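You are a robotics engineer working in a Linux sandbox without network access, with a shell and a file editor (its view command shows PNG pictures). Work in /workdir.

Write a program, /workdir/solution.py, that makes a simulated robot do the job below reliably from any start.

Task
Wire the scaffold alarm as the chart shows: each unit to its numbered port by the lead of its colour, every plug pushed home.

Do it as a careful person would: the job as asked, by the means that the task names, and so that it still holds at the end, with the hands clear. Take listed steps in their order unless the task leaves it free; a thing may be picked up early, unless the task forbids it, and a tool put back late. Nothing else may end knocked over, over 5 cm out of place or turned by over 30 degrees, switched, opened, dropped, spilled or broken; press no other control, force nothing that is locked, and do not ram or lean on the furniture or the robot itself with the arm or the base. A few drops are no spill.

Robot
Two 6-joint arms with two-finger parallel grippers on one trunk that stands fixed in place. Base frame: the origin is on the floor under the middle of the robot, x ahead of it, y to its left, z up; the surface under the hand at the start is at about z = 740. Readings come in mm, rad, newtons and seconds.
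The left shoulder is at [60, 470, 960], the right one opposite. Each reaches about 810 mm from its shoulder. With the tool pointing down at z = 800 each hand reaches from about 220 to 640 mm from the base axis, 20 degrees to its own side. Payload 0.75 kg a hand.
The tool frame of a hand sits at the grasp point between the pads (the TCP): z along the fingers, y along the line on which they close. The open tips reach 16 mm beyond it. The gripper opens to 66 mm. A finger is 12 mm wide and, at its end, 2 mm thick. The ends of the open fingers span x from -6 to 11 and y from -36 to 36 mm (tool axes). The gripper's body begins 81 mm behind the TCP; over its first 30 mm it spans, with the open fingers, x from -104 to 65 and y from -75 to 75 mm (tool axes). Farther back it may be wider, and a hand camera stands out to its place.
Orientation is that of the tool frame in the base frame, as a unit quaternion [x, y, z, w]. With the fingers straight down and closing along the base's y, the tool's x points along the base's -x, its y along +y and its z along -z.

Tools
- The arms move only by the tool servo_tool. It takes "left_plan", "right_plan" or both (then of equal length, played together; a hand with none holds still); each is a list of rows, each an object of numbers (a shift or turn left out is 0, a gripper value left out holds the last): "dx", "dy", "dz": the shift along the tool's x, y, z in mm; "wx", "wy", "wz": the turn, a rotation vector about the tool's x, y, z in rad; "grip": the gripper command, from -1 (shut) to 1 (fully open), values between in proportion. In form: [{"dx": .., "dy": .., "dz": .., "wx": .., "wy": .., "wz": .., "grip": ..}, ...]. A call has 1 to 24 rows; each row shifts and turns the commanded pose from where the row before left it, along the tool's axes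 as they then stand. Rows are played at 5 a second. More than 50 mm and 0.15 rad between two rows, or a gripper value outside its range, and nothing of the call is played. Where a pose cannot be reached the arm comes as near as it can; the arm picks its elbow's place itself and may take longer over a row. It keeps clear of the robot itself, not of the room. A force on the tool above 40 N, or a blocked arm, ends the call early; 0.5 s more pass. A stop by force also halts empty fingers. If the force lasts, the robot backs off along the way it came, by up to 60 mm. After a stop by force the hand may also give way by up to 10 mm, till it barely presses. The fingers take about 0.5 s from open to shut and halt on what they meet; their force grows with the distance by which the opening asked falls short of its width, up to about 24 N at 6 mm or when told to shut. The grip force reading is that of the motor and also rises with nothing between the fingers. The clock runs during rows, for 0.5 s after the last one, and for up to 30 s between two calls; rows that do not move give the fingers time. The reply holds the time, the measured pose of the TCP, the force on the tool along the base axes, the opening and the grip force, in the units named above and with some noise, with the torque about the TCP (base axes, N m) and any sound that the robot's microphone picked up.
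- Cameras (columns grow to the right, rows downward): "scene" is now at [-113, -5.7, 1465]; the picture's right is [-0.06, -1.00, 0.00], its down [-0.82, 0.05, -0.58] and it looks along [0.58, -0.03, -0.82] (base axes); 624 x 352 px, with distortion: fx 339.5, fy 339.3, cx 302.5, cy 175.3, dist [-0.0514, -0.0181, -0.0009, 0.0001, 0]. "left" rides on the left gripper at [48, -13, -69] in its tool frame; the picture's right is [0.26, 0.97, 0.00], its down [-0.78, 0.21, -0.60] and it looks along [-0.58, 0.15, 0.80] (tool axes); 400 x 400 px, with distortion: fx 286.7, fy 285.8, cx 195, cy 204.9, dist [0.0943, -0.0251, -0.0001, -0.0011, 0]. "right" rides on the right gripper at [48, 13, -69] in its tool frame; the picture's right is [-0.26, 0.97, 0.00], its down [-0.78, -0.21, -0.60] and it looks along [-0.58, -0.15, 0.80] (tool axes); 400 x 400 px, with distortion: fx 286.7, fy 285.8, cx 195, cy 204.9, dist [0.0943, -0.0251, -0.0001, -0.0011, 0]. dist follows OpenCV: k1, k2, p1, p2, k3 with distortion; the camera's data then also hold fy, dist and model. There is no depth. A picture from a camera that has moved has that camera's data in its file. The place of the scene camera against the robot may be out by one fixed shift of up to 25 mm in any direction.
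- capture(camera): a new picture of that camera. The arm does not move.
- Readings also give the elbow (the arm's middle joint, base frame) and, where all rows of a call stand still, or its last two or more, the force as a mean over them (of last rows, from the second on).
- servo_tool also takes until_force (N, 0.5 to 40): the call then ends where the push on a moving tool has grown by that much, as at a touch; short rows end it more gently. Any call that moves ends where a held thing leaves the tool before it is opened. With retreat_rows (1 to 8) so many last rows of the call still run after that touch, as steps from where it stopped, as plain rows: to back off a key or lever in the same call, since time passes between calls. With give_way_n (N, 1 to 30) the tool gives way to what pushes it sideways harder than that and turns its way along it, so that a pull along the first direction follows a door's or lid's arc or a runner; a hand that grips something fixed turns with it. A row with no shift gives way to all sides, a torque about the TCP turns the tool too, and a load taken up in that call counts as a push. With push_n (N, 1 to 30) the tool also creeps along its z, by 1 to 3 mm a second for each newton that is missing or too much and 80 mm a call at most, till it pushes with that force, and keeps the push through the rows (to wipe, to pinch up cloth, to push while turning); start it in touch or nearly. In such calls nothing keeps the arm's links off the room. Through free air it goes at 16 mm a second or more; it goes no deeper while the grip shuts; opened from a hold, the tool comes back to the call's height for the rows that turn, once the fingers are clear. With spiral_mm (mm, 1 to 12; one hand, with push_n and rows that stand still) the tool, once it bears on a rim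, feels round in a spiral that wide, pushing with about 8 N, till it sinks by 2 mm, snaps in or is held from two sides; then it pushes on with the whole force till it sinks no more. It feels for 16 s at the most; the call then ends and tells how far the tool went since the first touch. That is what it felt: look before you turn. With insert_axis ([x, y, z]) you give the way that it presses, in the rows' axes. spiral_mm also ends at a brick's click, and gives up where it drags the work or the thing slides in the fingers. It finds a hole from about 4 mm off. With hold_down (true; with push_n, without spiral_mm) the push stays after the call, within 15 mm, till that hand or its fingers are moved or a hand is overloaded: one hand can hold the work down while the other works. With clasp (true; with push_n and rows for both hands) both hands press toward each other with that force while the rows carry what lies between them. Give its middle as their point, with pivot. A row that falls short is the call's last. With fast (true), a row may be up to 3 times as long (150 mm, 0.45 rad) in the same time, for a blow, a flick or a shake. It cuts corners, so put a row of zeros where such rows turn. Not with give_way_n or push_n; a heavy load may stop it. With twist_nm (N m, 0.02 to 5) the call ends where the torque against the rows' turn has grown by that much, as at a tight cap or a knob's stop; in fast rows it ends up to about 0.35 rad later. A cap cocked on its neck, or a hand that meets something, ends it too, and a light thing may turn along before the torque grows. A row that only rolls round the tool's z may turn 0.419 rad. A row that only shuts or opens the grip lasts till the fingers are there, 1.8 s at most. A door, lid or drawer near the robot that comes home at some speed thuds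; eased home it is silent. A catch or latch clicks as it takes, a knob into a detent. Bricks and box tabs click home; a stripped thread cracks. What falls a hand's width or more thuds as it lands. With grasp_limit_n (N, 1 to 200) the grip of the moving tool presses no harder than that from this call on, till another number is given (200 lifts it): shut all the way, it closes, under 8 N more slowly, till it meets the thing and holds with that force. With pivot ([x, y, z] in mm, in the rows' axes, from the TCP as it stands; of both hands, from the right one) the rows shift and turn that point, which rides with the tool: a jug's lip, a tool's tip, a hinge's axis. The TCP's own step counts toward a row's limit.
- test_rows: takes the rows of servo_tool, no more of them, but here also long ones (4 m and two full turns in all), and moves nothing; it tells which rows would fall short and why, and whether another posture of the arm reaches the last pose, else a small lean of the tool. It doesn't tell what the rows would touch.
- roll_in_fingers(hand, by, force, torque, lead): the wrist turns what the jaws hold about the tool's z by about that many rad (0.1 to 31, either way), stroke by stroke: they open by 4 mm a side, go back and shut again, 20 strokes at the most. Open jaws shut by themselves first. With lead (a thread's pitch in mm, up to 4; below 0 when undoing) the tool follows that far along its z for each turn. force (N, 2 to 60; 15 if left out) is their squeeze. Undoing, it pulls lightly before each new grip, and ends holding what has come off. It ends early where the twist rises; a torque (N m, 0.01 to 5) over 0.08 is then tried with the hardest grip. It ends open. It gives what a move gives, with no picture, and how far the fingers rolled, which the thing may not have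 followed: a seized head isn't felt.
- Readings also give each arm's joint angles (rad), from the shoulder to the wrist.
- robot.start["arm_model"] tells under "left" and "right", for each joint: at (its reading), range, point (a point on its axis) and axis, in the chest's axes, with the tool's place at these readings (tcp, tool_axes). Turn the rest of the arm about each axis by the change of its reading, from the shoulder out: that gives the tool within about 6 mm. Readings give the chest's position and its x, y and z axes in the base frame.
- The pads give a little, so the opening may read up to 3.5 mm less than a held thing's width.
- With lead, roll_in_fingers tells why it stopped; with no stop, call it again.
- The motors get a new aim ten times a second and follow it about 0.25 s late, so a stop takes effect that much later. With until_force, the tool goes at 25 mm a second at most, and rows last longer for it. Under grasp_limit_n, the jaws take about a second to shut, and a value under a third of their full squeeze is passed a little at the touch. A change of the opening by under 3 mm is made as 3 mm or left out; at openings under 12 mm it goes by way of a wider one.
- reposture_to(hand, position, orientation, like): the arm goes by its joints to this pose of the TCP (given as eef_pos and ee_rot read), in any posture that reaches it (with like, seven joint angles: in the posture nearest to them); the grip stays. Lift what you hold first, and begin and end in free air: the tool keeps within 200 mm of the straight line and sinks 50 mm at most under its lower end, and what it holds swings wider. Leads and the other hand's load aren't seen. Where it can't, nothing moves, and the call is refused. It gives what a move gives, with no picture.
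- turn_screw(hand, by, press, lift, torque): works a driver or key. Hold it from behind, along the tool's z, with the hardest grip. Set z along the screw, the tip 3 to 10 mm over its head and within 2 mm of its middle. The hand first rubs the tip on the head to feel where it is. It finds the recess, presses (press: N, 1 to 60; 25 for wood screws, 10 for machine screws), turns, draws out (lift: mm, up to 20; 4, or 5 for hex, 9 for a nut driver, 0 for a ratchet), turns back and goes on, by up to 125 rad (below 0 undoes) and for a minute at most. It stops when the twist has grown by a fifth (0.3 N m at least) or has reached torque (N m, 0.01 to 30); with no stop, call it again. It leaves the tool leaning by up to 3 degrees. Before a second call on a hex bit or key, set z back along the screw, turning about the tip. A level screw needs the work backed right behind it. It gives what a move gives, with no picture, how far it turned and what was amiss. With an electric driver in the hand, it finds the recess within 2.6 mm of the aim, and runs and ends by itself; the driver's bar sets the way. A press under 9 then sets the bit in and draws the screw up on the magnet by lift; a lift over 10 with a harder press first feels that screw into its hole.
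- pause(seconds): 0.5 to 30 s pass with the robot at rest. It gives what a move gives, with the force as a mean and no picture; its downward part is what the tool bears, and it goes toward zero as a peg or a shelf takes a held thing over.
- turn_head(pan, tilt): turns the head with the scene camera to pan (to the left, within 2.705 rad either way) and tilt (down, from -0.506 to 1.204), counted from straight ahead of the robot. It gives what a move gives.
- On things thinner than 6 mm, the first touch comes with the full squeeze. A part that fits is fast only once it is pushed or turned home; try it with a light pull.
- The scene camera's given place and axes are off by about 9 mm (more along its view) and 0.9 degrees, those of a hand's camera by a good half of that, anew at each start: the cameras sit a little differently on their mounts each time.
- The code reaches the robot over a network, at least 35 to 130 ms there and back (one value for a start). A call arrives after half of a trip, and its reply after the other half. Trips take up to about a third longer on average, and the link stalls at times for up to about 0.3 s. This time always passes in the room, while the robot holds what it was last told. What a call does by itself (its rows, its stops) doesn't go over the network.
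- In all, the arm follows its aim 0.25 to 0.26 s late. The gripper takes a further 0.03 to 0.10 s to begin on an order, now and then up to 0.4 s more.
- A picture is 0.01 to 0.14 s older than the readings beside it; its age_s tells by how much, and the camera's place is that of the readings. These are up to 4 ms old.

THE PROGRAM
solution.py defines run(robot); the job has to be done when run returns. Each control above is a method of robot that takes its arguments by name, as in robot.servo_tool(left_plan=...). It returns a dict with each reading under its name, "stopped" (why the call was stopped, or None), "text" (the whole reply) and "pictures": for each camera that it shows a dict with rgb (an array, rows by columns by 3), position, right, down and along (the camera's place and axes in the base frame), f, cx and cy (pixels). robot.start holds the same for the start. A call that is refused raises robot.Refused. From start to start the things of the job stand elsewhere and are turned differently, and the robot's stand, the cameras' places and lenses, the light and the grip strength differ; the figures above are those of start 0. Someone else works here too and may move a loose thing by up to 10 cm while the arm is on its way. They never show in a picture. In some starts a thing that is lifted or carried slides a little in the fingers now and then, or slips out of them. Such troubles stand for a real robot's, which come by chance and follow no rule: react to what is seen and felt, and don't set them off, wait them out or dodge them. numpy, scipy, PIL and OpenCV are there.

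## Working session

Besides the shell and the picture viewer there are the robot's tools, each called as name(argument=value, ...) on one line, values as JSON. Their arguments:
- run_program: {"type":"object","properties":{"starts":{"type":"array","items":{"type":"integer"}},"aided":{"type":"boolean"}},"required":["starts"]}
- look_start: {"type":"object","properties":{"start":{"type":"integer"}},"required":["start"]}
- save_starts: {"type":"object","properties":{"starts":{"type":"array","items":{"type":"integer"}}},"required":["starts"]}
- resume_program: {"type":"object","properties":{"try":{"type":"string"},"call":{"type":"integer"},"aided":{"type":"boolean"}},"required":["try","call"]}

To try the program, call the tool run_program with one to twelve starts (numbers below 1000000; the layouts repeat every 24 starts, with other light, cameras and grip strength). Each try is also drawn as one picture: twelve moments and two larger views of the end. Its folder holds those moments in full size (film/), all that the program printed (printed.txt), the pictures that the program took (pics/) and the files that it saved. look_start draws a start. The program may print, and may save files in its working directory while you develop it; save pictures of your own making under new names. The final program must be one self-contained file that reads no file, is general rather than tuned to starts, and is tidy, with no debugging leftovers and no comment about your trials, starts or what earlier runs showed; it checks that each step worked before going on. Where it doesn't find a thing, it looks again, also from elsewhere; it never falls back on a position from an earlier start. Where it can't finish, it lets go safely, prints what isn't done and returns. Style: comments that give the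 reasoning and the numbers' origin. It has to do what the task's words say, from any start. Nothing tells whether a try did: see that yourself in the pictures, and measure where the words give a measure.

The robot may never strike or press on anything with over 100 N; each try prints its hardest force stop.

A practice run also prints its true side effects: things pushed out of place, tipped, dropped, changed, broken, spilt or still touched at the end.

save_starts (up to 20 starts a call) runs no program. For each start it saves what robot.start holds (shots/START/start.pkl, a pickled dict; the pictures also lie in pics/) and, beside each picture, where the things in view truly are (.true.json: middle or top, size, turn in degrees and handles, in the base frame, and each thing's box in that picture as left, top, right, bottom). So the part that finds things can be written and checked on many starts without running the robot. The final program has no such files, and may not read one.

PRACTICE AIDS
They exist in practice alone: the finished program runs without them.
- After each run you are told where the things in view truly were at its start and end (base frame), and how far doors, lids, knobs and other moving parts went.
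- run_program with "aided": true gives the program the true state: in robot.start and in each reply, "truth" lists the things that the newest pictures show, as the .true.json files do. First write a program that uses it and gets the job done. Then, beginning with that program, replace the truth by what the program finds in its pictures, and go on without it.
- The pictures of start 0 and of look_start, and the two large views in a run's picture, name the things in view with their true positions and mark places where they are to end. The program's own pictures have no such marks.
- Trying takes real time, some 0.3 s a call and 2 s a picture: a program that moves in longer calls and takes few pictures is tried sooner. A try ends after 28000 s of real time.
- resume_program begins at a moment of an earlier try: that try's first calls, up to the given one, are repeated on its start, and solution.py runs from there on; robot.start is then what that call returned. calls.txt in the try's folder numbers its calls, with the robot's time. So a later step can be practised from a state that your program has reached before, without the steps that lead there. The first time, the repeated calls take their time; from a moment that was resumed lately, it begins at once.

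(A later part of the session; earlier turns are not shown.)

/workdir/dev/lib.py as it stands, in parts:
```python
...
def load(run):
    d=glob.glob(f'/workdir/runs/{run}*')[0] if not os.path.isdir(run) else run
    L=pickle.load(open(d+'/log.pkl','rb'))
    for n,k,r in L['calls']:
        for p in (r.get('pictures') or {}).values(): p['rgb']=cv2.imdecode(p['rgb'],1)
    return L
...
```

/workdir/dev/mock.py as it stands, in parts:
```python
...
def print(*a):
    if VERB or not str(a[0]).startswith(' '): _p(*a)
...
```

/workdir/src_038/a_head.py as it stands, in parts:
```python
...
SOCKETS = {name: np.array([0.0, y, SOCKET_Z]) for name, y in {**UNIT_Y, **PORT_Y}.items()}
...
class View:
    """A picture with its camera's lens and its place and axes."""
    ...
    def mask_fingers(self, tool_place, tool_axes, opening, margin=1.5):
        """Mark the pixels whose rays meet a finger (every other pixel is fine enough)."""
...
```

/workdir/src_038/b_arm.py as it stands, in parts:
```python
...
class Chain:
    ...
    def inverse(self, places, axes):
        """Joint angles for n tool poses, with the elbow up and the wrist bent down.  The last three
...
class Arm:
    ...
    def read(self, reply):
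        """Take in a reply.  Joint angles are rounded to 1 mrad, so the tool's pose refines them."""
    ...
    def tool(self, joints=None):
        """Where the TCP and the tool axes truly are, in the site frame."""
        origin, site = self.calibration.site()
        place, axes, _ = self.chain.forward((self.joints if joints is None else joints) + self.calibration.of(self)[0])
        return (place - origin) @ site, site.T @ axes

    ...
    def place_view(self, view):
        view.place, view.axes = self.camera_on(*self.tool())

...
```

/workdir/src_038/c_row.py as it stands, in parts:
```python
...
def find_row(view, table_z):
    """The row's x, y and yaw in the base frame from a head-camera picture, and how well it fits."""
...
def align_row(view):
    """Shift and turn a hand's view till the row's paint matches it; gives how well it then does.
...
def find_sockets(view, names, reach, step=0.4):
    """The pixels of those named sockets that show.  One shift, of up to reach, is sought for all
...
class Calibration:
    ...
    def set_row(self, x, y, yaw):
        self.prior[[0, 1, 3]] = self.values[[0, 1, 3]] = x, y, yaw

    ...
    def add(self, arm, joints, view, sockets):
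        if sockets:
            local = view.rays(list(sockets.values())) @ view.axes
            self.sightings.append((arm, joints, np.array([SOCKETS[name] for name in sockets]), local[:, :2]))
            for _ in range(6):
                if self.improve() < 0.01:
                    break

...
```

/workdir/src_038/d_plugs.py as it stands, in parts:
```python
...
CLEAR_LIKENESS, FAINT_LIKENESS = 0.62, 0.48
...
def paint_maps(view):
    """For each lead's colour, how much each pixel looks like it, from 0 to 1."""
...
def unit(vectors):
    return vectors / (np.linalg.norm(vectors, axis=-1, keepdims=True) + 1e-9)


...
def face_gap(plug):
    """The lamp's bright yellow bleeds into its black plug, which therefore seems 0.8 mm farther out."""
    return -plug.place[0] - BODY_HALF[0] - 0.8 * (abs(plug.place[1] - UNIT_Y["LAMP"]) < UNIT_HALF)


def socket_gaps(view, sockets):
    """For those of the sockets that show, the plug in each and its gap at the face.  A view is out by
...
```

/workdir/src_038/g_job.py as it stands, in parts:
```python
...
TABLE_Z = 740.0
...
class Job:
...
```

View /workdir/m1.png

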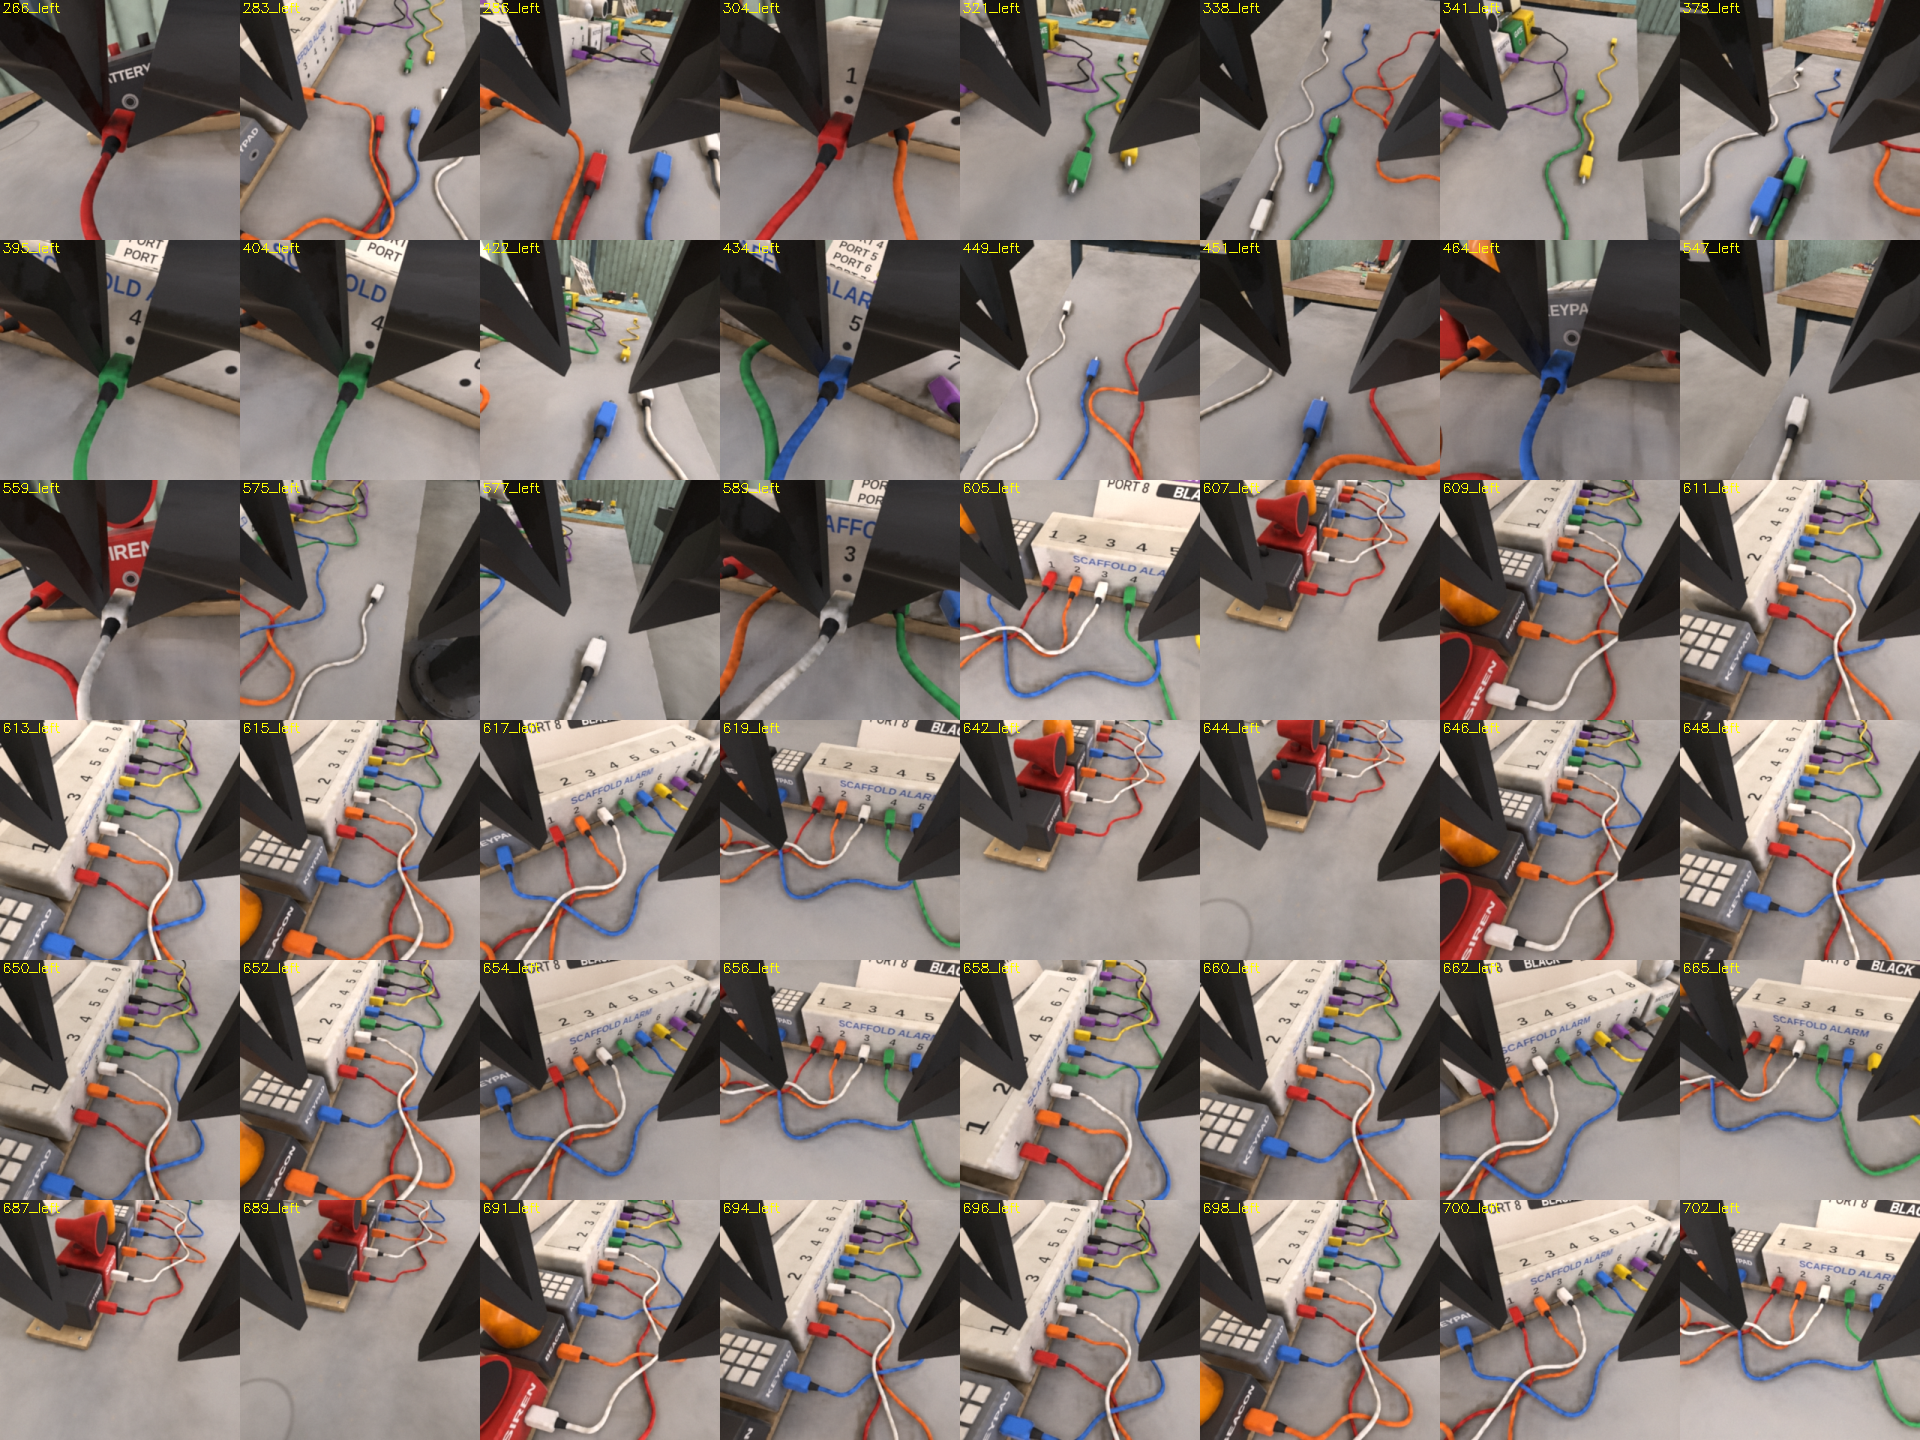

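```bash
cd /workdir && awk '{d=$2-p;p=$2; if(NR>=528&&NR<=592) printf "%s:%s(%.1f) ", $1,substr($4,1,3),d}' runs/038_start2401/calls.txt; echo; cat dev/snap.py; cat dev/wrap.py; cat src/e_bench.py | sed -n 60,160p
```

```text
528:ser(1.7) 529:ser(1.3) 530:ser(1.2) 531:ser(1.0) 532:ser(0.9) 533:ser(1.0) 534:ser(1.0) 535:ser(1.3) 536:ser(5.4) 537:ser(3.0) 538:cap(0.1) 539:ser(2.0) 540:ser(1.2) 541:ser(0.9) 542:ser(1.2) 543:ser(0.8) 544:ser(0.7) 545:ser(0.8) 546:ser(0.7) 547:ser(0.8) 548:ser(0.7) 549:ser(1.6) 550:ser(1.3) 551:ser(2.4) 552:ser(2.4) 553:cap(0.1) 554:ser(5.1) 555:cap(0.1) 556:ser(2.6) 557:cap(0.1) 558:ser(2.2) 559:cap(0.1) 560:ser(1.6) 561:cap(0.1) 562:ser(1.8) 563:cap(0.1) 564:ser(3.4) 565:cap(0.1) 566:ser(3.5) 567:cap(0.1) 568:ser(3.5) 569:ser(5.0) 570:cap(0.0) 571:ser(2.5) 572:cap(0.1) 573:ser(5.4) 574:ser(4.4) 575:ser(1.4) 576:ser(1.4) 577:ser(1.3) 578:ser(1.2) 579:ser(1.0) 580:ser(1.3) 581:ser(2.0) 582:ser(2.2) 583:ser(2.0) 584:ser(0.9) 585:ser(1.4) 586:ser(2.4) 587:ser(5.3) 588:ser(1.1) 589:cap(0.1) 590:ser(1.7) 591:cap(0.1) 592:ser(3.2) 
"""usage: snap.py RUN CALL 'code using job' -> solution.py that resumes the job's state after that call"""
import sys,os,pickle,base64,glob,subprocess,cv2,numpy as np
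run,N,code=sys.argv[1],int(sys.argv[2]),sys.argv[3]
d=glob.glob(f'/workdir/runs/{run}*')[0]
cache=f'{d}/snap{N}.pkl'
if not os.path.exists(cache):
    L=pickle.load(open(d+'/log.pkl','rb'))
    for n,k,r in L['calls']:
        for p in (r.get('pictures') or {}).values(): p['rgb']=cv2.imdecode(p['rgb'],1)
    os.chdir('/tmp')
    G={'OFFLINE':True}
    exec(open(d+'/solution.py').read(),G)
    jobs=[];init=G['Job'].__init__
    def grab(s,r): jobs.append(s);init(s,r)
    G['Job'].__init__=grab
    class Stop(BaseException): pass
    aims={}
    class R:
        start=L['start'];i=0
        class Refused(Exception): pass
        def __getattr__(s,n):
            def f(**k):
                if s.i>=N: raise Stop
                m,kk,r=L['calls'][s.i];s.i+=1
                assert m==n,(s.i,m,n)
                for a in jobs[0].arms: aims[a.name]=a.aim.copy()
                return r
            return f
    try: G['run'](R())
    except Stop: pass
    j=jobs[0];P=lambda p:p and (p.colour,p.place,p.axes,float(p.likeness))
    st=dict(L['start']);st['pictures']={k:{**p,'rgb':np.zeros((2,2,3))} for k,p in st['pictures'].items()}
    S=dict(start=st,cal=j.calibration.values,arms=[(aims[a.name],a.lags,{k:v for k,v in a.reply.items() if k!='pictures'}) for a in j.arms],
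           busy=j.busy and j.busy.index,held=P(j.held),seated=j.bench.seated,tried=j.bench.tried,
           loose={c:[P(p) for p in ps] for c,ps in j.bench.loose.items()},traces={c:[P(p) for p in ps] for c,ps in j.bench.traces.items()},
           attempts=j.attempts,failures=j.failures,snaps=getattr(j,'snaps',[24,24,18,24]))
    pickle.dump(S,open(cache,'wb'))
blob=base64.b64encode(open(cache,'rb').read()).decode()
open('/tmp/resume.py','w').write(f'''
import pickle, base64
_S = pickle.loads(base64.b64decode("{blob}"))
def _prepare(job):
    job.calibration.values = _S['cal']
    for arm, (aim, lags, reply) in zip(job.arms, _S['arms']):
        arm.read(reply); arm.aim, arm.lags, arm.sounds = aim, lags, ''
    job.busy = None if _S['busy'] is None else job.arms[_S['busy']]
    job.held = _S['held'] and Plug(*_S['held'])
    job.bench.seated, job.bench.tried, job.attempts, job.failures, _ = _S['seated'], _S['tried'], _S['attempts'], _S['failures'], _S['snaps']
    job.bench.loose = {{c: [Plug(*p) for p in ps] for c, ps in _S['loose'].items()}}
    job.bench.traces = {{c: [Plug(*p) for p in ps] for c, ps in _S['traces'].items()}}
    arm = job.busy
    globals().update(job=job, arm=arm)
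    exec(_CODE, globals())
_CODE = {code!r}
Job.prepare = _prepare
_init = Job.__init__
def _resumed(job, robot):
    robot.start = _S['start']; _init(job, robot)
Job.__init__ = _resumed
''')
subprocess.run(['/workdir/build.sh','dev','/tmp/resume.py'])


# ---- development logging
import pickle, time
np.set_printoptions(precision=2, suppress=True, linewidth=170)
_VIEWS, _CALLS = [], []
_run, _look = run, Arm.look
def _logged_look(self, *a, **k):
    v = _look(self, *a, **k)
    _VIEWS.append(dict(call=len(_CALLS), arm=self.name, place=v.place.copy(), axes=v.axes.copy(), tool=self.tool(), opening=self.opening,
                       joints=self.joints.copy(), cal=self.calibration.values.copy(), pose=self.pose()))
    return v
Arm.look = _logged_look
class _Proxy:
    def __init__(s, r): s._r = r; s.start = r.start; s.Refused = r.Refused
    def __getattr__(s, n):
        f = getattr(s._r, n)
        def g(**k):
            r = f(**k); _CALLS.append((n, k, r)); return r
        return g
_print = print
_DBG = open('dbg.txt', 'w', buffering=1)
def print(*a, **k):
    _print(f'[{len(_CALLS)}]', *a, **k, file=_DBG)
    if isinstance(a[0], str) and a[0][:1].isupper() and a[0] != 'PLUG' or a[0] == 'cpu': _print(f'[{len(_CALLS)}]', *[str(x)[:110] for x in a], **k)
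def note(held, guess, socket):
    _VIEWS[-1].update(held=(held.colour, held.place, held.axes), guess=(guess.place, guess.axes), socket=socket)
def run(robot):
    t = time.process_time()
    try: _run(_Proxy(robot))
    except Exception:
        import traceback; traceback.print_exc(file=_DBG); raise
    finally:
        print('cpu', round(time.process_time() - t), 'pics', len(_VIEWS))
        if not globals().get('OFFLINE'):
            import io
            for n, k, r in _CALLS:
                for p in (r.get('pictures') or {}).values():
                    p['rgb'] = cv2.imencode('.png', np.asarray(p['rgb'], np.uint8))[1]
            pickle.dump(dict(start=robot.start, calls=_CALLS, views=_VIEWS), open('log.pkl', 'wb'))
        self.traces[plug.colour].append(plug)

    def credit(self, plug):
        """A plug's likeness, less something for each time that a hand has found nothing there."""
        return plug.likeness - 0.1 * sum(overlap(plug, other) for other in self.misses)

    def reopen(self, socket, plug):
        self.seated.remove(socket)
        self.proud.add(socket)
        self.lose(plug)

    def trace(self, colour):
        """A guess at a missing plug: as it was lost, else a lead's length behind its twin, else before its unit."""
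        if self.traces[colour]:
            return self.traces[colour][-1]
        for twin in self.loose[colour]:
            return Plug(colour, twin.place - LEAD_LENGTH * twin.axes[:, 0], frame(twin.yaw + np.pi))
        return Plug(colour, SOCKETS[CHART[colour][0]] - 130 * X, frame(0.0))

    def tow(self, colour, end):
        """One plug of a lead has been taken to end, which drags the other along the row till the cord is slack."""
        for twin in self.loose[colour]:
            self.lose(twin)
            slack = np.sqrt(max(TETHER ** 2 - (twin.place[0] - end[0]) ** 2, 0))
            twin.place[1] = np.clip(twin.place[1], end[1] - slack, end[1] + slack)

    def under_loop(self, colour):
        """The other plugs on which a half-done lead may come down once its second end is in: a cord
        stays within the ellipse that has its two ends as foci."""
        plugs = [plug for other in CHART if other != colour for plug in self.loose[other] + self.traces[other]]
        return [plug for plug in plugs if len(self.open_sockets(colour)) == 1
                and sum(np.linalg.norm(plug.place - cord_end(socket)) for socket in CHART[colour]) < CORD_LENGTH + 15]

    def threatened(self, plug):
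        """Whether a plug should be taken before another lead buries it, and can be without burying others."""
        return not self.under_loop(plug.colour) and any(plug in self.under_loop(colour) for colour in CHART)

    def overhangs(self, socket):
        """Whether a plug in this socket would stand over another lead's loose plug, or within a hand's half width of it."""
        others = [colour for colour in CHART if socket not in CHART[colour]]
        plugs = [plug for colour in others for plug in self.loose[colour] + self.traces[colour]]
        return any(np.linalg.norm((plug.place - np.mean(seated_box(socket), axis=0))[:2]) < 55 for plug in plugs)

    def clearance(self, poses, opening):
        """For each of n poses, the hand's least distance from the row, the seated plugs and the
        robot's plate, and that of its palm from the table."""
        axes = hand_axes(poses[:, 3], poses[:, 4], poses[:, 5])
        points = np.float32(np.vstack([PALM_POINTS, finger_points(opening)]) @ axes.transpose(0, 2, 1) + poses[:, None, :3])
        origin, site = self.calibration.site()
        least = np.minimum(points[:, :len(PALM_POINTS), 2].min(1) - 8,
                           np.maximum(points @ site[0] + origin[0] - PLATE_X, points[..., 2] - PLATE_TOP).min(1))
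        lowest, highest = points.min(1), points.max(1)
        for low, high in np.float32(ROW_BOXES + [seated_box(socket) for socket in self.seated]):
            near = np.all((highest > low - 15) & (lowest < high + 15), axis=1)
            beyond = np.maximum(low - points[near], points[near] - high)
            distance = np.linalg.norm(np.maximum(beyond, 0), axis=-1) + np.minimum(beyond.max(-1), 0)
            least[near] = np.minimum(least[near], distance.min(1))
        return np.minimum(least, 15.0)

    def crowding(self, poses, opening):
        """A cost for passing close: infinite under 3 mm, which is twice what a hand is placed to."""
        room = self.clearance(poses, opening)
        return np.where(room < 3, np.inf, (np.maximum(9 - room, 0) / 8) ** 2)

    def plain(self, view):
        """The view without the seated plugs."""
        return view.without(corners(seated_box(socket)) for socket in self.seated)

    def take_in(self, view, least):
        """Update the plugs from a view: add those that it shows, forget those that it should."""
        hanging = []
        for socket in self.tried - self.seated:
            plug = see_socket(view, socket)
            if plug and plug.likeness > least:
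                if face_gap(plug) < HOME_GAP and socket not in self.proud:
                    self.seated.add(socket)
                else:
                    hanging.append(plug)
        plain = self.plain(view).without(plug.corners() for plug in hanging)
        for colour in CHART:
            wanted = len(self.open_sockets(colour))
            found = [plug for plug in hanging if plug.colour == colour]
            found += [plug for plug in find_lying(plain, colour) if self.credit(plug) > least] if wanted else []
            for plug in self.loose[colour]:
                same = [other for other in found if overlap(plug, other)]
                if np.linalg.norm(plug.place - view.place) < 0.85 * sight_range(view) and plain.shows(plug.corners()) > 0.9:
                    # Less will do to confirm a plug than to find one.
                    again = None if same or plug.hangs() else fit_lying(plain, colour, plug.place)
                    if again and self.credit(again) > FAINT_LIKENESS:
                        found.append(again)
                    elif not same:
                        self.lose(plug)
                elif all(other.likeness < plug.likeness - 0.1 for other in same):
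                    # A glimpse from afar or past a finger doesn't replace a better sight.
                    found = [other for other in found if other not in same] + [plug]
            found = self.loose[colour] = sorted(found, key=self.credit, reverse=True)[:wanted]
            # The traces nearest to known plugs have been followed up.
            traces = self.traces[colour]
            while len(traces) > self.missing(colour):
                gaps = [min([np.linalg.norm(trace.place - plug.place) for plug in found], default=0) for trace in traces]
                del traces[np.argmin(gaps)]
```

```bash
cd /workdir && cat > solution.py <<'E'
def run(robot):
    s = robot.start
    print({k: v for k, v in s.items() if k.startswith('left') or k in ('heard', 'stopped', 't')})
    print([k for k in s])
E
```

```text
(no output)
```

resume_program(try="038_start2401", call=546)

```text
start 2401: the program ran to its end; ended at 896 s after 0 calls; force stops 1, the hardest at 40 N; side effects: alarm white lead b is still touched; picture: runs/039_start2401/film.png
truly, at the start (base frame, mm): red lead middle [428.0, 275.0, 743.0]; red plug middle [428.0, 456.0, 746.0], turned -44.0 degrees; red plug middle [427.0, 93.0, 746.0], turned -42.0 degrees; white lead middle [324.0, 248.0, 743.0]; white plug middle [314.0, 429.0, 746.0], turned -41.0 degrees; white plug middle [335.0, 66.0, 746.0], turned -45.0 degrees; orange lead middle [502.0, 241.0, 743.0]; orange plug middle [511.0, 423.0, 746.0], turned -48.0 degrees; orange plug middle [493.0, 60.0, 746.0], turned -48.0 degrees; blue lead middle [386.0, 303.0, 743.0]; blue plug middle [395.0, 484.0, 746.0], turned -47.0 degrees; blue plug middle [378.0, 121.0, 746.0], turned -49.0 degrees; green lead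 middle [393.0, -181.0, 743.0]; green plug middle [399.0, 1.0, 746.0], turned -47.0 degrees; green plug middle [387.0, -363.0, 746.0], turned -50.0 degrees; purple lead middle [521.0, -203.0, 743.0]
truly, at the end (base frame, mm): red lead middle [466.0, 300.0, 757.0]; red plug middle [536.0, 435.0, 776.0], turned 92.0 degrees; red plug middle [537.0, 176.0, 776.0], turned -13.0 degrees; white lead middle [465.0, 234.0, 766.0]; white plug middle [537.0, 370.0, 776.0], turned 90.0 degrees; white plug middle [536.0, 104.0, 776.0], turned -125.0 degrees; orange lead middle [455.0, 220.0, 760.0]; orange plug middle [537.0, 305.0, 776.0], turned 90.0 degrees; orange plug middle [536.0, 140.0, 776.0], turned -141.0 degrees; blue lead middle [453.0, 132.0, 762.0]; blue plug middle [537.0, 240.0, 776.0], turned 90.0 degrees; blue plug middle [537.0, 32.0, 776.0], turned 90.0 degrees; green lead middle [452.0, -41.0, 762.0]; green plug middle [536.0, 68.0, 776.0], turned -90.0 degrees; green plug middle [536.0, -140.0, 776.0], turned 89.0 degrees; purple lead middle [456.0, -141.0, 759.0]
{'stopped': None, 't': 896.1, 'left_eef_pos': [534.5, 108.7, 786.0], 'left_ee_rot': [-0.027, 0.985, -0.005, 0.171], 'left_contact_force': [-28.9, 8.3, 1.8], 'left_ft_torque': [-0.06, 0.42, 0.02], 'left_gripper_width': 11.9, 'left_finger_force': 29.4, 'left_joint angles': [0.724, 0.902, 0.0, 1.1, -0.286, 0.901, 0.93], 'left_elbow': [263.9, 289.0, 1099.2], "left joints allow a turn about the tool's z of": [3.84, -2.094], 'heard': 'snap'}
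['stopped', 'text', 't', 'left_eef_pos', 'left_ee_rot', 'left_contact_force', 'left_ft_torque', 'left_gripper_width', 'left_finger_force', 'left_joint angles', 'left_elbow', 'right_eef_pos', 'right_ee_rot', 'right_contact_force', 'right_ft_torque', 'right_gripper_width', 'right_finger_force', 'right_joint angles', 'right_elbow', "left joints allow a turn about the tool's z of", 'chest position', 'chest axes', 'head pan, tilt', 'heard', 'stops so far', 'pictures', 'arm_model']
```

```bash
cd /workdir && cp final_038.py solution.py && cat src/c_row.py | sed -n 60,200p; sed -n 1,110p src/a_head.py
```

```text
    The spreads allow for the errors of the head camera (35 mm) and of the wrist (6 degrees)."""
    def moves(tries):
        return Rotation.from_rotvec(tries[:, 3:]).as_matrix(), view.place + tries[:, :3]

    best = np.zeros(6)
    doubt = np.array([25, 25, 15, 0.06, 0.06, 0.06])
    for pitch, blur, spread, count in ((13, 6.0, doubt, 1500), (6, 2.0, doubt / 5, 300)):
        points, match = paint_match(view, pitch, blur)

        def score(tries):
            turns, places = moves(tries)
            return match((points - places[:, None]) @ turns + view.place) - 0.004 * ((tries / doubt) ** 2).sum(1)

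        best, quality = climb(score, best, spread, 8, count)
    turns, places = moves(best[None])
    view.place, view.axes = places[0], turns[0] @ view.axes
    return quality


def socket_response(view, socket, reach, step=0.4):
    """How much each point of the face within reach of a socket looks like one: a hole 6.5 mm
    wide that is darker than every quarter of the ring round it."""
    half, rim = int(reach / step), int(5.6 / step)
    offsets = np.arange(-half - rim, half + rim + 1) * step
    pixels = view.pixels((socket + grid([0], offsets, offsets)).reshape(len(offsets), -1, 3))
    grey = sample(view.rgb.mean(2), pixels)
    a, b = np.meshgrid(*[np.arange(-rim, rim + 1) * step] * 2)
    radius = np.hypot(a, b)
    ring = (radius > 3.7) & (radius < 5.5)

    def mean(image, kernel):
        return cv2.filter2D(image, -1, np.float32(kernel / kernel.sum()))[rim:-rim, rim:-rim]

    hole = mean(grey, radius < 2.8)
    quarters = np.array([mean(grey, ring & (np.abs(across) <= along))
                         for along, across in ((a, b), (-a, b), (b, a), (-b, a))])
    around = (quarters.min(0) + quarters.mean(0)) / 2
    response = (around - hole) / (around + hole + 20)
    return np.where((quarters.min(0) > hole) & (mean(sample(view.clear, pixels), radius < 5.5) > 0.97), response, 0)


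def find_sockets(view, names, reach, step=0.4):
    """The pixels of those named sockets that show.  One shift, of up to reach, is sought for all
    of them together, so that a digit or a letter can't pass for a hole."""
    responses = {}
    for name in names:
        way = SOCKETS[name] - view.place
        distance = np.linalg.norm(way)
        pixel = view.pixels(SOCKETS[name])
        # Farther off or more aslant, a hole is under 3 pixels wide.
        if way[0] / distance ** 2 > 1 / 550 and way[0] > 0.4 * distance and np.all((pixel > 0) & (pixel < view.size)):
            responses[name] = socket_response(view, SOCKETS[name], reach, step)
    if not responses:
        return {}
    slack = np.ones((2 * int(2.5 / step) + 1,) * 2, np.uint8)
    total = sum(cv2.dilate(r, slack) + 0.3 * r for r in responses.values())
    near = np.zeros(total.shape, np.uint8)
    near[np.unravel_index(total.argmax(), total.shape)] = 1
    near = cv2.dilate(near, slack, iterations=2)
    found = {}
    for name, response in responses.items():
        i, j = np.unravel_index((response * near).argmax(), response.shape)
        patch = response[max(i - 1, 0):i + 2, max(j - 1, 0):j + 2]
        if patch.shape == (3, 3) and patch.min() > 0 and patch.max() == patch[1, 1] > 0.17:
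            # The top of a parabola through the peak and its neighbours.
            fine = [(line[2] - line[0]) / (2 * (2 * line[1] - line[0] - line[2]) + 1e-9) for line in (patch[:, 1], patch[1])]
            shift = (np.array([i, j]) + fine - len(response) // 2) * step
            found[name] = view.pixels(SOCKETS[name] + np.r_[0, shift])
    return found


class Calibration:
    """The row's place in the base frame and, for each arm, the constant errors of its six joint
    readings and of its camera's mount: fitted together to all sightings of sockets so far."""

    # The task's figures: the wrist is out by degrees, the big joints by millimetres at the hand,
    # a hand camera by 5 mm and half a degree.
    ARM_DOUBT = [0.015] * 3 + [0.05] * 3 + [5.0] * 3 + [0.006] * 3
    DOUBT = np.array([30.0, 30.0, 2.0, 0.03] + ARM_DOUBT + ARM_DOUBT)

    def __init__(self, table_z):
        self.prior = np.zeros(len(self.DOUBT))
        self.prior[2] = table_z
        self.values = self.prior.copy()
        self.sightings = []
        # For each arm, how many of its sightings lie within a pixel of the fit.
        self.fitting = Counter()

    def set_row(self, x, y, yaw):
        self.prior[[0, 1, 3]] = self.values[[0, 1, 3]] = x, y, yaw

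    def site(self):
        return self.values[:3], turn(Z * self.values[3])

    def of(self, arm):
        """The joint errors and the camera's shift and turn of one arm."""
        own = self.values[4 + 12 * arm.index:][:12]
        return own[:6], own[6:9], own[9:]

    def add(self, arm, joints, view, sockets):
        if sockets:
            local = view.rays(list(sockets.values())) @ view.axes
            self.sightings.append((arm, joints, np.array([SOCKETS[name] for name in sockets]), local[:, :2]))
            for _ in range(6):
                if self.improve() < 0.01:
                    break

    def improve(self):
        """One Gauss-Newton step; a sighting is good to about 0.4 pixels, 0.0014 rad."""
        normal = np.diag(self.DOUBT ** -2.0)
        slope = normal @ (self.values - self.prior)
        origin, site = self.site()
        self.fitting.clear()
        for arm, joints, points, seen in self.sightings:
            place, axes, jacobian = arm.chain.forward(joints + self.of(arm)[0])
            eye, view = arm.camera_on(place, axes)
            levers = points @ site.T
            world = levers + origin
            local = (world - eye) @ view
            # How each point moves against the camera, in base axes, with each unknown.
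            motion = np.zeros((len(points), len(self.values), 3))
            first = 4 + 12 * arm.index
            motion[:, :3] = np.eye(3)
            motion[:, 3] = np.cross(Z, levers)
            motion[:, first:first + 6] = -jacobian[:3].T - np.cross(jacobian[3:].T, (world - place)[:, None])
            motion[:, first + 6:first + 9] = -axes.T
            motion[:, first + 9:first + 12] = -np.cross(axes.T, (world - eye)[:, None])
            motion = motion @ view
            flat = local[:, :2] / local[:, 2:]
            rates = (motion[..., :2] - motion[..., 2:] * flat[:, None]) / local[:, 2, None, None] / 0.0014
            miss = (flat - seen) / 0.0014
            # Outliers count less, judged against their own picture: a new one may be far off as a whole.
            size = np.linalg.norm(miss, axis=1)
            weight = 1 / np.maximum(1, size / 1.5) / np.maximum(1, size / (3 * np.median(size) + 3))
            normal += np.einsum("n,nai,nbi->ab", weight, rates, rates)
            slope += np.einsum("n,nai,ni->a", weight, rates, miss)
            self.fitting[arm] += np.count_nonzero(size < 2.5)
        step = np.linalg.solve(normal, slope)
        self.values -= step
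        return np.abs(step / self.DOUBT).max()

"""Wire the scaffold alarm: each unit to its numbered port by the lead of its colour.

The head camera finds the row of units.  Each arm then calibrates its joint readings and its
camera on the row's sockets, and the hand cameras map the loose plugs.  Plug by plug, a hand
takes the body between its fingertips, measures how it sits there, leads the pin into the socket
and pushes it home along its axis.  A plug that can't be taken where it lies is first drawn into
the open by its cord.  At the end all sixteen sockets are looked at once more, and mended.

Lengths are in mm and angles in rad.  Unless said otherwise, places are in the site frame: its
origin is on the table under the middle of the hub's face, x points into that face, y to the left
and z up.
"""
from collections import Counter, namedtuple
from copy import copy
from itertools import product

import cv2
import numpy as np
from scipy.spatial.transform import Rotation

# ---------------------------------------------------------------------------------------------
# The equipment.  Its dimensions were measured by triangulation in hand-camera pictures.

SOCKET_Z = 36.0
UNIT_Y = {"BATTERY": 385.0, "SIREN": 320.0, "BEACON": 255.0, "KEYPAD": 190.0,
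          "MOTION": -190.0, "CAMERA": -255.0, "GATE": -320.0, "LAMP": -385.0}
PORT_Y = {f"port {n}": 162.0 - 36.0 * n for n in range(1, 9)}
SOCKETS = {name: np.array([0.0, y, SOCKET_Z]) for name, y in {**UNIT_Y, **PORT_Y}.items()}
UNIT_PAINT = {"BATTERY": (45, 42, 45), "SIREN": (180, 30, 30), "BEACON": (50, 48, 52),
              "KEYPAD": (90, 90, 100), "MOTION": (205, 200, 195), "CAMERA": (205, 200, 195),
              "GATE": (25, 115, 55), "LAMP": (210, 170, 20)}
# What stands on each unit's box: the x of its front, its half width and the z of its top.
UNIT_TOP = {"BATTERY": (8, 27, 80), "SIREN": (-2, 25, 118), "BEACON": (6, 22, 114), "KEYPAD": (0, 27, 73),
            "MOTION": (4, 22, 108), "CAMERA": (-5, 16, 112), "GATE": (8, 27, 86), "LAMP": (8, 27, 114)}
BOARD_TOP, UNIT_BOX_TOP, HUB_TOP = 14.0, 68.0, 80.0
UNIT_HALF, HUB_HALF, BOARD_HALF = 27.0, 150.0, 432.0
TABLE_EDGE, TABLE_HALF = -260.0, 650.0

# A plug, along its own x from the middle of its square body.
BODY_HALF = np.array([13.0, 6.2, 6.2])
PIN_TIP = 22.0
BOOT_END, BOOT_RADII = -23.0, (3.9, 2.9)
PIN_LENGTH = PIN_TIP - BODY_HALF[0]
# From plug to plug of a lead laid out, and how far apart its cord lets them be without pulling.
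LEAD_LENGTH, TETHER = 360.0, 300.0
CORD_LENGTH, CORD_RADIUS = LEAD_LENGTH + 2 * BOOT_END, 2.0

# The wiring chart that stands behind the row: the unit and the port that each lead joins.
CHART = {"red": ("BATTERY", "port 1"), "orange": ("BEACON", "port 2"), "white": ("SIREN", "port 3"),
         "green": ("MOTION", "port 4"), "blue": ("KEYPAD", "port 5"), "yellow": ("GATE", "port 6"),
         "purple": ("CAMERA", "port 7"), "black": ("LAMP", "port 8")}

X, Y, Z = np.eye(3)
RNG = np.random.default_rng(0)


class Failed(Exception):
    """A step did not work; the message says which."""


class Hindered(Failed):
    """Something held a hand back."""


class Moved(Failed):
    """A plug isn't where it was seen."""


class OutOfReach(Failed):
    """A plug lies where it can't be seen or taken."""


# ---------------------------------------------------------------------------------------------
# Geometry

def turn(vector):
    return cv2.Rodrigues(np.asarray(vector, float))[0]


def turn_of(matrix):
    return Rotation.from_matrix(matrix).as_rotvec()


def wrap(angle):
    return (angle + np.pi) % (2 * np.pi) - np.pi


def frame(yaw, tilt=0.0, roll=0.0):
    """Axes with x heading along yaw, rolled about that heading and then raised by tilt."""
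    return Rotation.from_euler("ZXY", np.stack(np.broadcast_arrays(yaw, roll, -tilt), -1)).as_matrix()


FINGERS_DOWN = np.diag([-1.0, 1.0, -1.0])


def hand_axes(yaw, tilt, roll=0.0):
    """Tool axes with the camera looking along yaw and the fingers pointing down and, by tilt, ahead."""
    return frame(yaw, tilt, roll) @ FINGERS_DOWN


def hand_angles(axes):
    yaw, roll, pitch = Rotation.from_matrix(axes @ FINGERS_DOWN).as_euler("ZXY")
    return np.array([yaw, -pitch, roll])


def grid(*ranges):
    return np.stack(np.meshgrid(*ranges, indexing="ij"), -1).reshape(-1, len(ranges)).astype(float)


def corners(box):
```

save_starts(starts=[2401,2412])

```text
shots/2401: start.pkl, pics/000_scene.true.json, pics/000_right.true.json, pics/000_left.true.json
shots/2412: start.pkl, pics/000_scene.true.json, pics/000_right.true.json, pics/000_left.true.json
```

```bash
cd /workdir && md5sum solution.py final_038.py && ls shots/2401 && sed -n 110,207p src/a_head.py
```

```text
d3a0b635ae76710792b2d9f2c970d3a9  solution.py
d3a0b635ae76710792b2d9f2c970d3a9  final_038.py
pics
start.pkl
def corners(box):
    """The corners of a box that is given by its lowest and its highest one."""
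    return np.where(grid([0, 1], [0, 1], [0, 1]) > 0, box[1], box[0])


def climb(score, start, spread, rounds=6, count=300):
    """Maximise score by the cross-entropy method: sample, keep the best tenth, narrow down."""
    best, cover = np.array(start, float), np.diag(np.square(spread, dtype=float))
    middle, top = best, -np.inf
    for _ in range(rounds):
        tries = middle + RNG.standard_normal((count, len(best))) @ np.linalg.cholesky(cover).T
        tries[0], tries[1] = best, middle
        values = score(tries)
        order = np.argsort(-values)
        best, top, elite = tries[order[0]], values[order[0]], tries[order[:count // 10]]
        middle, cover = elite.mean(0), 0.85 * np.cov(elite.T) + 0.15 * cover
    return best, top


# ---------------------------------------------------------------------------------------------
# Pictures

def finger_planes(opening, side, margin):
    """Half-spaces (n, d), n.p <= d in tool axes, that enclose one finger: a wedge 10 mm wide and
    1.5 mm thick at its tip, 16.5 mm beyond the TCP, that grows towards the gripper's body."""
    planes = [((0, 0, 1), 16.5), ((0, 0, -1), 75.0),
              ((0, -side, 0), -opening / 2), ((0, side, 0.38), opening / 2 + 7.8),
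              ((-1, 0, 0.39), 8.5), ((1, 0, 0.33), 13.5)]
    return [(np.array(n, float), d + margin) for n, d in planes]


class View:
    """A picture with its camera's lens and its place and axes."""

    def __init__(self, picture):
        self.rgb = np.asarray(picture["rgb"], np.float32)
        self.focal = np.array([picture["f"], picture.get("fy", picture["f"])])
        self.centre = np.array([picture["cx"], picture["cy"]])
        self.lens = np.array(picture.get("dist", np.zeros(5)), float)
        self.size = np.array(self.rgb.shape[1::-1])
        self.place = np.array(picture["position"], float)
        self.axes = np.column_stack([picture[k] for k in ("right", "down", "along")])
        # Which pixels nothing of the robot hides and, once asked for, the maps of the leads' colours.
        self.clear, self.paint = np.ones(self.rgb.shape[:2], np.float32), None

    def pixels(self, points):
        """Where points show.  Those behind or far beside the lens are put outside the picture."""
        local = ((points - self.place) @ self.axes).astype(np.float32)
        depth = np.maximum(local[..., 2], 1.0)
        a, b = local[..., 0] / depth, local[..., 1] / depth
        r2 = np.minimum(a * a + b * b, 2.0)
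        k1, k2, p1, p2, k3 = self.lens.tolist()
        radial = 1 + r2 * (k1 + r2 * (k2 + r2 * k3))
        u = (a * radial + 2 * p1 * a * b + p2 * (r2 + 2 * a * a)) * float(self.focal[0]) + float(self.centre[0])
        v = (b * radial + 2 * p2 * a * b + p1 * (r2 + 2 * b * b)) * float(self.focal[1]) + float(self.centre[1])
        return np.where(((r2 < 1.8) & (depth > 1.0))[..., None], np.stack([u, v], -1), np.float32(-99))

    def rays(self, pixels):
        lens = np.array([[self.focal[0], 0, self.centre[0]], [0, self.focal[1], self.centre[1]], [0, 0, 1]])
        flat = cv2.undistortPoints(np.asarray(pixels, float).reshape(-1, 1, 2), lens, self.lens).reshape(-1, 2)
        return np.column_stack([flat, np.ones(len(flat))]) @ self.axes.T

    def mask_fingers(self, tool_place, tool_axes, opening, margin=1.5):
        """Mark the pixels whose rays meet a finger (every other pixel is fine enough)."""
        columns, rows = np.arange(0, self.size[0], 2) + 0.5, np.arange(0, self.size[1], 2) + 0.5
        rays = self.rays(grid(rows, columns)[:, ::-1]) @ tool_axes
        eye = (self.place - tool_place) @ tool_axes
        hidden = np.zeros(len(rays), bool)
        for side in (-1, 1):
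            enter, leave = np.zeros(len(rays)), np.full(len(rays), 1e4)
            for normal, limit in finger_planes(opening, side, margin):
                rate = rays @ normal
                reach = (limit - eye @ normal) / np.where(np.abs(rate) < 1e-9, 1e-9, rate)
                enter = np.where(rate < 0, np.maximum(enter, reach), enter)
                leave = np.where(rate >= 0, np.minimum(leave, reach), leave)
            hidden |= enter < leave
        self.clear = cv2.resize(np.float32(~hidden).reshape(len(rows), -1), tuple(self.size.tolist()))

    def without(self, things):
        """This view with the pixels marked that convex things, given by their corners, cover."""
        view = copy(self)
        view.clear = self.clear.copy()
        for pixels in map(self.pixels, things):
            pixels = pixels[pixels[:, 0] != -99]
            if len(pixels) > 2:
                cv2.fillConvexPoly(view.clear, cv2.convexHull(np.int32(np.round(pixels))), 0.0)
        return view

    def shows(self, points):
        """The share of these points that is in the picture and not marked as hidden."""
        return sample(self.clear, self.pixels(points)).mean()


def sample(image, pixels):
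    """Bilinear values of image at an array of pixels; 0 outside it."""
    table = np.asarray(pixels, np.float32).reshape(len(pixels), -1, 2)
    return cv2.remap(image, table, None, cv2.INTER_LINEAR).reshape(pixels.shape[:-1] + image.shape[2:])
```

```bash
cd /workdir && cat > dev/t85.py <<'E'
# rebuild a final-build try's calibration from its saved pictures; print inspection gaps. t85.py RUNDIR START FIRSTPIC sockets..
exec(open('dev/lib.py').read())
import json
from PIL import Image
d,st,first=sys.argv[1],sys.argv[2],int(sys.argv[3])
start=pickle.load(open(f'shots/{st}/start.pkl','rb'))
class R: pass
R.start=start
job=Job(R)
def pic(f):
    p=json.load(open(f[:-3]+'json'));p['rgb']=np.array(Image.open(f).convert('RGB'));return p
def view_of(f,opening=66.):
    arm=job.arms['right' in f.split('/')[-1]];v=View(pic(f))
    axes=Rotation.from_matrix(v.axes).as_matrix()@arm.mount[1].T;place=v.place-axes@arm.mount[0]
    arm.joints=arm.chain.inverse(place[None],axes[None])[0]
    arm.place_view(v);v.mask_fingers(*arm.tool(),opening);return arm,v
fs=sorted(glob.glob(d+'/pics/*.png'))
row,q=find_row(View(pic([f for f in fs if 'scene' in f][1])),TABLE_Z);job.calibration.set_row(*row)
hand=[f for f in fs if 'scene' not in f and '/000' not in f]
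order=['left','right'] if 'left' in hand[0] else ['right','left']
for name in order:
    counted=0
    for f in [f for f in hand if name in f.split('/')[-1]][:7]:
        arm,v=view_of(f)
        if counted<7 and align_row(v)<0.45: continue
        s=find_sockets(v,SOCKETS,12);job.calibration.add(arm,arm.joints,v,s);counted+=len(s)
    print(name,counted,job.calibration.fitting[arm])
print(job.calibration.values[:4]);pickle.dump(job.calibration.values,open(d+'/cal.pkl','wb'))
for f in hand:
    if int(f.split('/')[-1][:3])>=first:
        arm,v=view_of(f);v.paint=paint_maps(v);g=socket_gaps(v,SOCKETS)
        print(f.split('/')[-1],' | '.join(f"{s} {g[s][1]:.1f} ({face_gap(g[s][0]):.1f}, {g[s][0].likeness:.2f})" for s in sys.argv[4:] if s in g))
E
python3 dev/t85.py runs/038_start2401 2401 605 'port 2' 'port 3' 'port 4'
```

```text
left 18 18
right 21 21
[550.1   49.75 741.46  -0.  ]
605_left.png port 2 0.0 (-1.6, 0.77) | port 3 -0.0 (-1.6, 0.79) | port 4 1.0 (-0.6, 0.90)
607_left.png 
609_left.png port 2 0.4 (0.0, 0.92) | port 3 2.3 (1.9, 0.79)
611_left.png port 2 -0.1 (0.0, 0.95) | port 3 1.7 (1.6, 0.78) | port 4 0.8 (0.8, 0.98)
613_left.png port 2 -0.2 (-0.3, 0.96) | port 3 1.9 (1.7, 0.84) | port 4 0.5 (0.3, 0.96)
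615_left.png port 2 0.3 (-0.0, 0.93) | port 3 2.2 (1.9, 0.82) | port 4 1.0 (0.7, 0.99)
617_left.png port 2 -0.2 (-1.6, 0.79) | port 3 0.9 (-0.7, 0.75) | port 4 1.0 (-0.5, 0.91)
619_left.png port 2 -0.5 (-2.3, 0.74) | port 3 0.2 (-1.8, 0.75) | port 4 0.2 (-1.8, 0.87)
622_right.png port 4 0.5 (0.2, 1.02)
624_right.png 
642_left.png 
644_left.png 
646_left.png port 2 0.6 (0.3, 0.94) | port 3 1.2 (0.9, 0.82)
648_left.png port 2 0.2 (-0.0, 0.93) | port 3 1.1 (0.9, 0.79) | port 4 1.0 (0.8, 0.99)
650_left.png port 2 -0.0 (-0.4, 0.96) | port 3 1.2 (0.8, 0.83) | port 4 0.8 (0.4, 0.99)
652_left.png port 2 0.4 (-0.1, 0.92) | port 3 1.3 (0.8, 0.80) | port 4 0.8 (0.4, 0.99)
654_left.png port 2 -0.2 (-1.9, 0.79) | port 3 0.1 (-1.6, 0.76) | port 4 1.2 (-0.5, 0.90)
656_left.png port 2 -0.2 (-2.2, 0.74) | port 3 -1.7 (-3.7, 0.72) | port 4 0.9 (-1.3, 0.87)
658_left.png port 2 -0.0 (-0.1, 0.94) | port 3 0.8 (0.7, 0.87) | port 4 0.6 (0.6, 0.97)
660_left.png port 2 -0.2 (-0.1, 0.95) | port 3 0.9 (0.9, 0.81) | port 4 0.9 (0.8, 0.99)
662_left.png port 2 -0.5 (-1.9, 0.72) | port 3 0.4 (-1.4, 0.82) | port 4 1.2 (-0.6, 0.90)
665_left.png port 2 0.3 (-2.1, 0.74) | port 3 -1.3 (-3.3, 0.68) | port 4 1.4 (-0.9, 0.84)
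668_right.png 
670_right.png 
687_left.png 
689_left.png 
691_left.png port 2 0.6 (0.4, 0.91) | port 3 1.1 (0.9, 0.83)
694_left.png port 2 0.0 (-0.1, 0.94) | port 3 0.9 (0.7, 0.82) | port 4 0.1 (-0.1, 1.01)
696_left.png port 2 0.1 (-0.1, 0.95) | port 3 0.9 (0.7, 0.86) | port 4 0.1 (-0.0, 1.00)
698_left.png port 2 0.1 (0.1, 0.92) | port 3 1.4 (1.4, 0.86) | port 4 -0.0 (0.0, 1.00)
700_left.png port 2 0.2 (-1.3, 0.79) | port 3 0.4 (-1.1, 0.79) | port 4 -0.2 (-1.5, 0.91)
702_left.png port 2 1.2 (-2.0, 0.75) | port 3 -1.2 (-3.2, 0.73) | port 4 -1.4 (-3.4, 0.81)
705_right.png port 4 -0.4 (-0.6, 1.01)
707_right.png 
709_right.png 
```

save_starts(starts=[2400,2402,2405,2409,2410,2413,2415,2417,2418,2421])

```text
shots/2400: start.pkl, pics/000_scene.true.json, pics/000_right.true.json, pics/000_left.true.json
shots/2402: start.pkl, pics/000_scene.true.json, pics/000_right.true.json, pics/000_left.true.json
shots/2405: start.pkl, pics/000_scene.true.json, pics/000_right.true.json, pics/000_left.true.json
shots/2409: start.pkl, pics/000_scene.true.json, pics/000_right.true.json, pics/000_left.true.json
shots/2410: start.pkl, pics/000_scene.true.json, pics/000_right.true.json, pics/000_left.true.json
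shots/2413: start.pkl, pics/000_scene.true.json, pics/000_right.true.json, pics/000_left.true.json
shots/2415: start.pkl, pics/000_scene.true.json, pics/000_right.true.json, pics/000_left.true.json
shots/2417: start.pkl, pics/000_scene.true.json, pics/000_right.true.json, pics/000_left.true.json
shots/2418: start.pkl, pics/000_scene.true.json, pics/000_right.true.json, pics/000_left.true.json
shots/2421: start.pkl, pics/000_scene.true.json, pics/000_right.true.json, pics/000_left.true.json
```

```bash
cd /workdir && python3 - <<'E'
s=open('dev/t85.py').read()
s=s[:s.index("for f in hand:\n    if int")]+'''
# the last inspection: pictures after the last long gap in the numbering
nums=[int(f.split('/')[-1][:3]) for f in hand];k=max(i for i in range(1,len(nums)) if nums[i]-nums[i-1]>6)
G={s:[] for s in SOCKETS};ALL=[]
for f in hand[k:]:
    arm,v=view_of(f);v.paint=paint_maps(v)
    for s,(p,g) in socket_gaps(v,SOCKETS).items():
        w=unit(SOCKETS[s]-13*X-v.place);ALL.append((s,g,w[0],p.likeness))
        if p.likeness>FAINT_LIKENESS and abs(w[0])<0.5: G[s].append(g)
pickle.dump(ALL,open(d+'/gaps.pkl','wb'))
print(st,nums[k:],' '.join(f"{s.replace('port ','p')[:3]}:{np.median(g):.1f}" if g else f"{s}:--" for s,g in G.items()))
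'''
open('dev/t86.py','w').write(s.replace("    print(name,counted,job.calibration.fitting[arm])\n","").replace("print(job.calibration.values[:4]);",""))
E
nproc
```

```text
2
```

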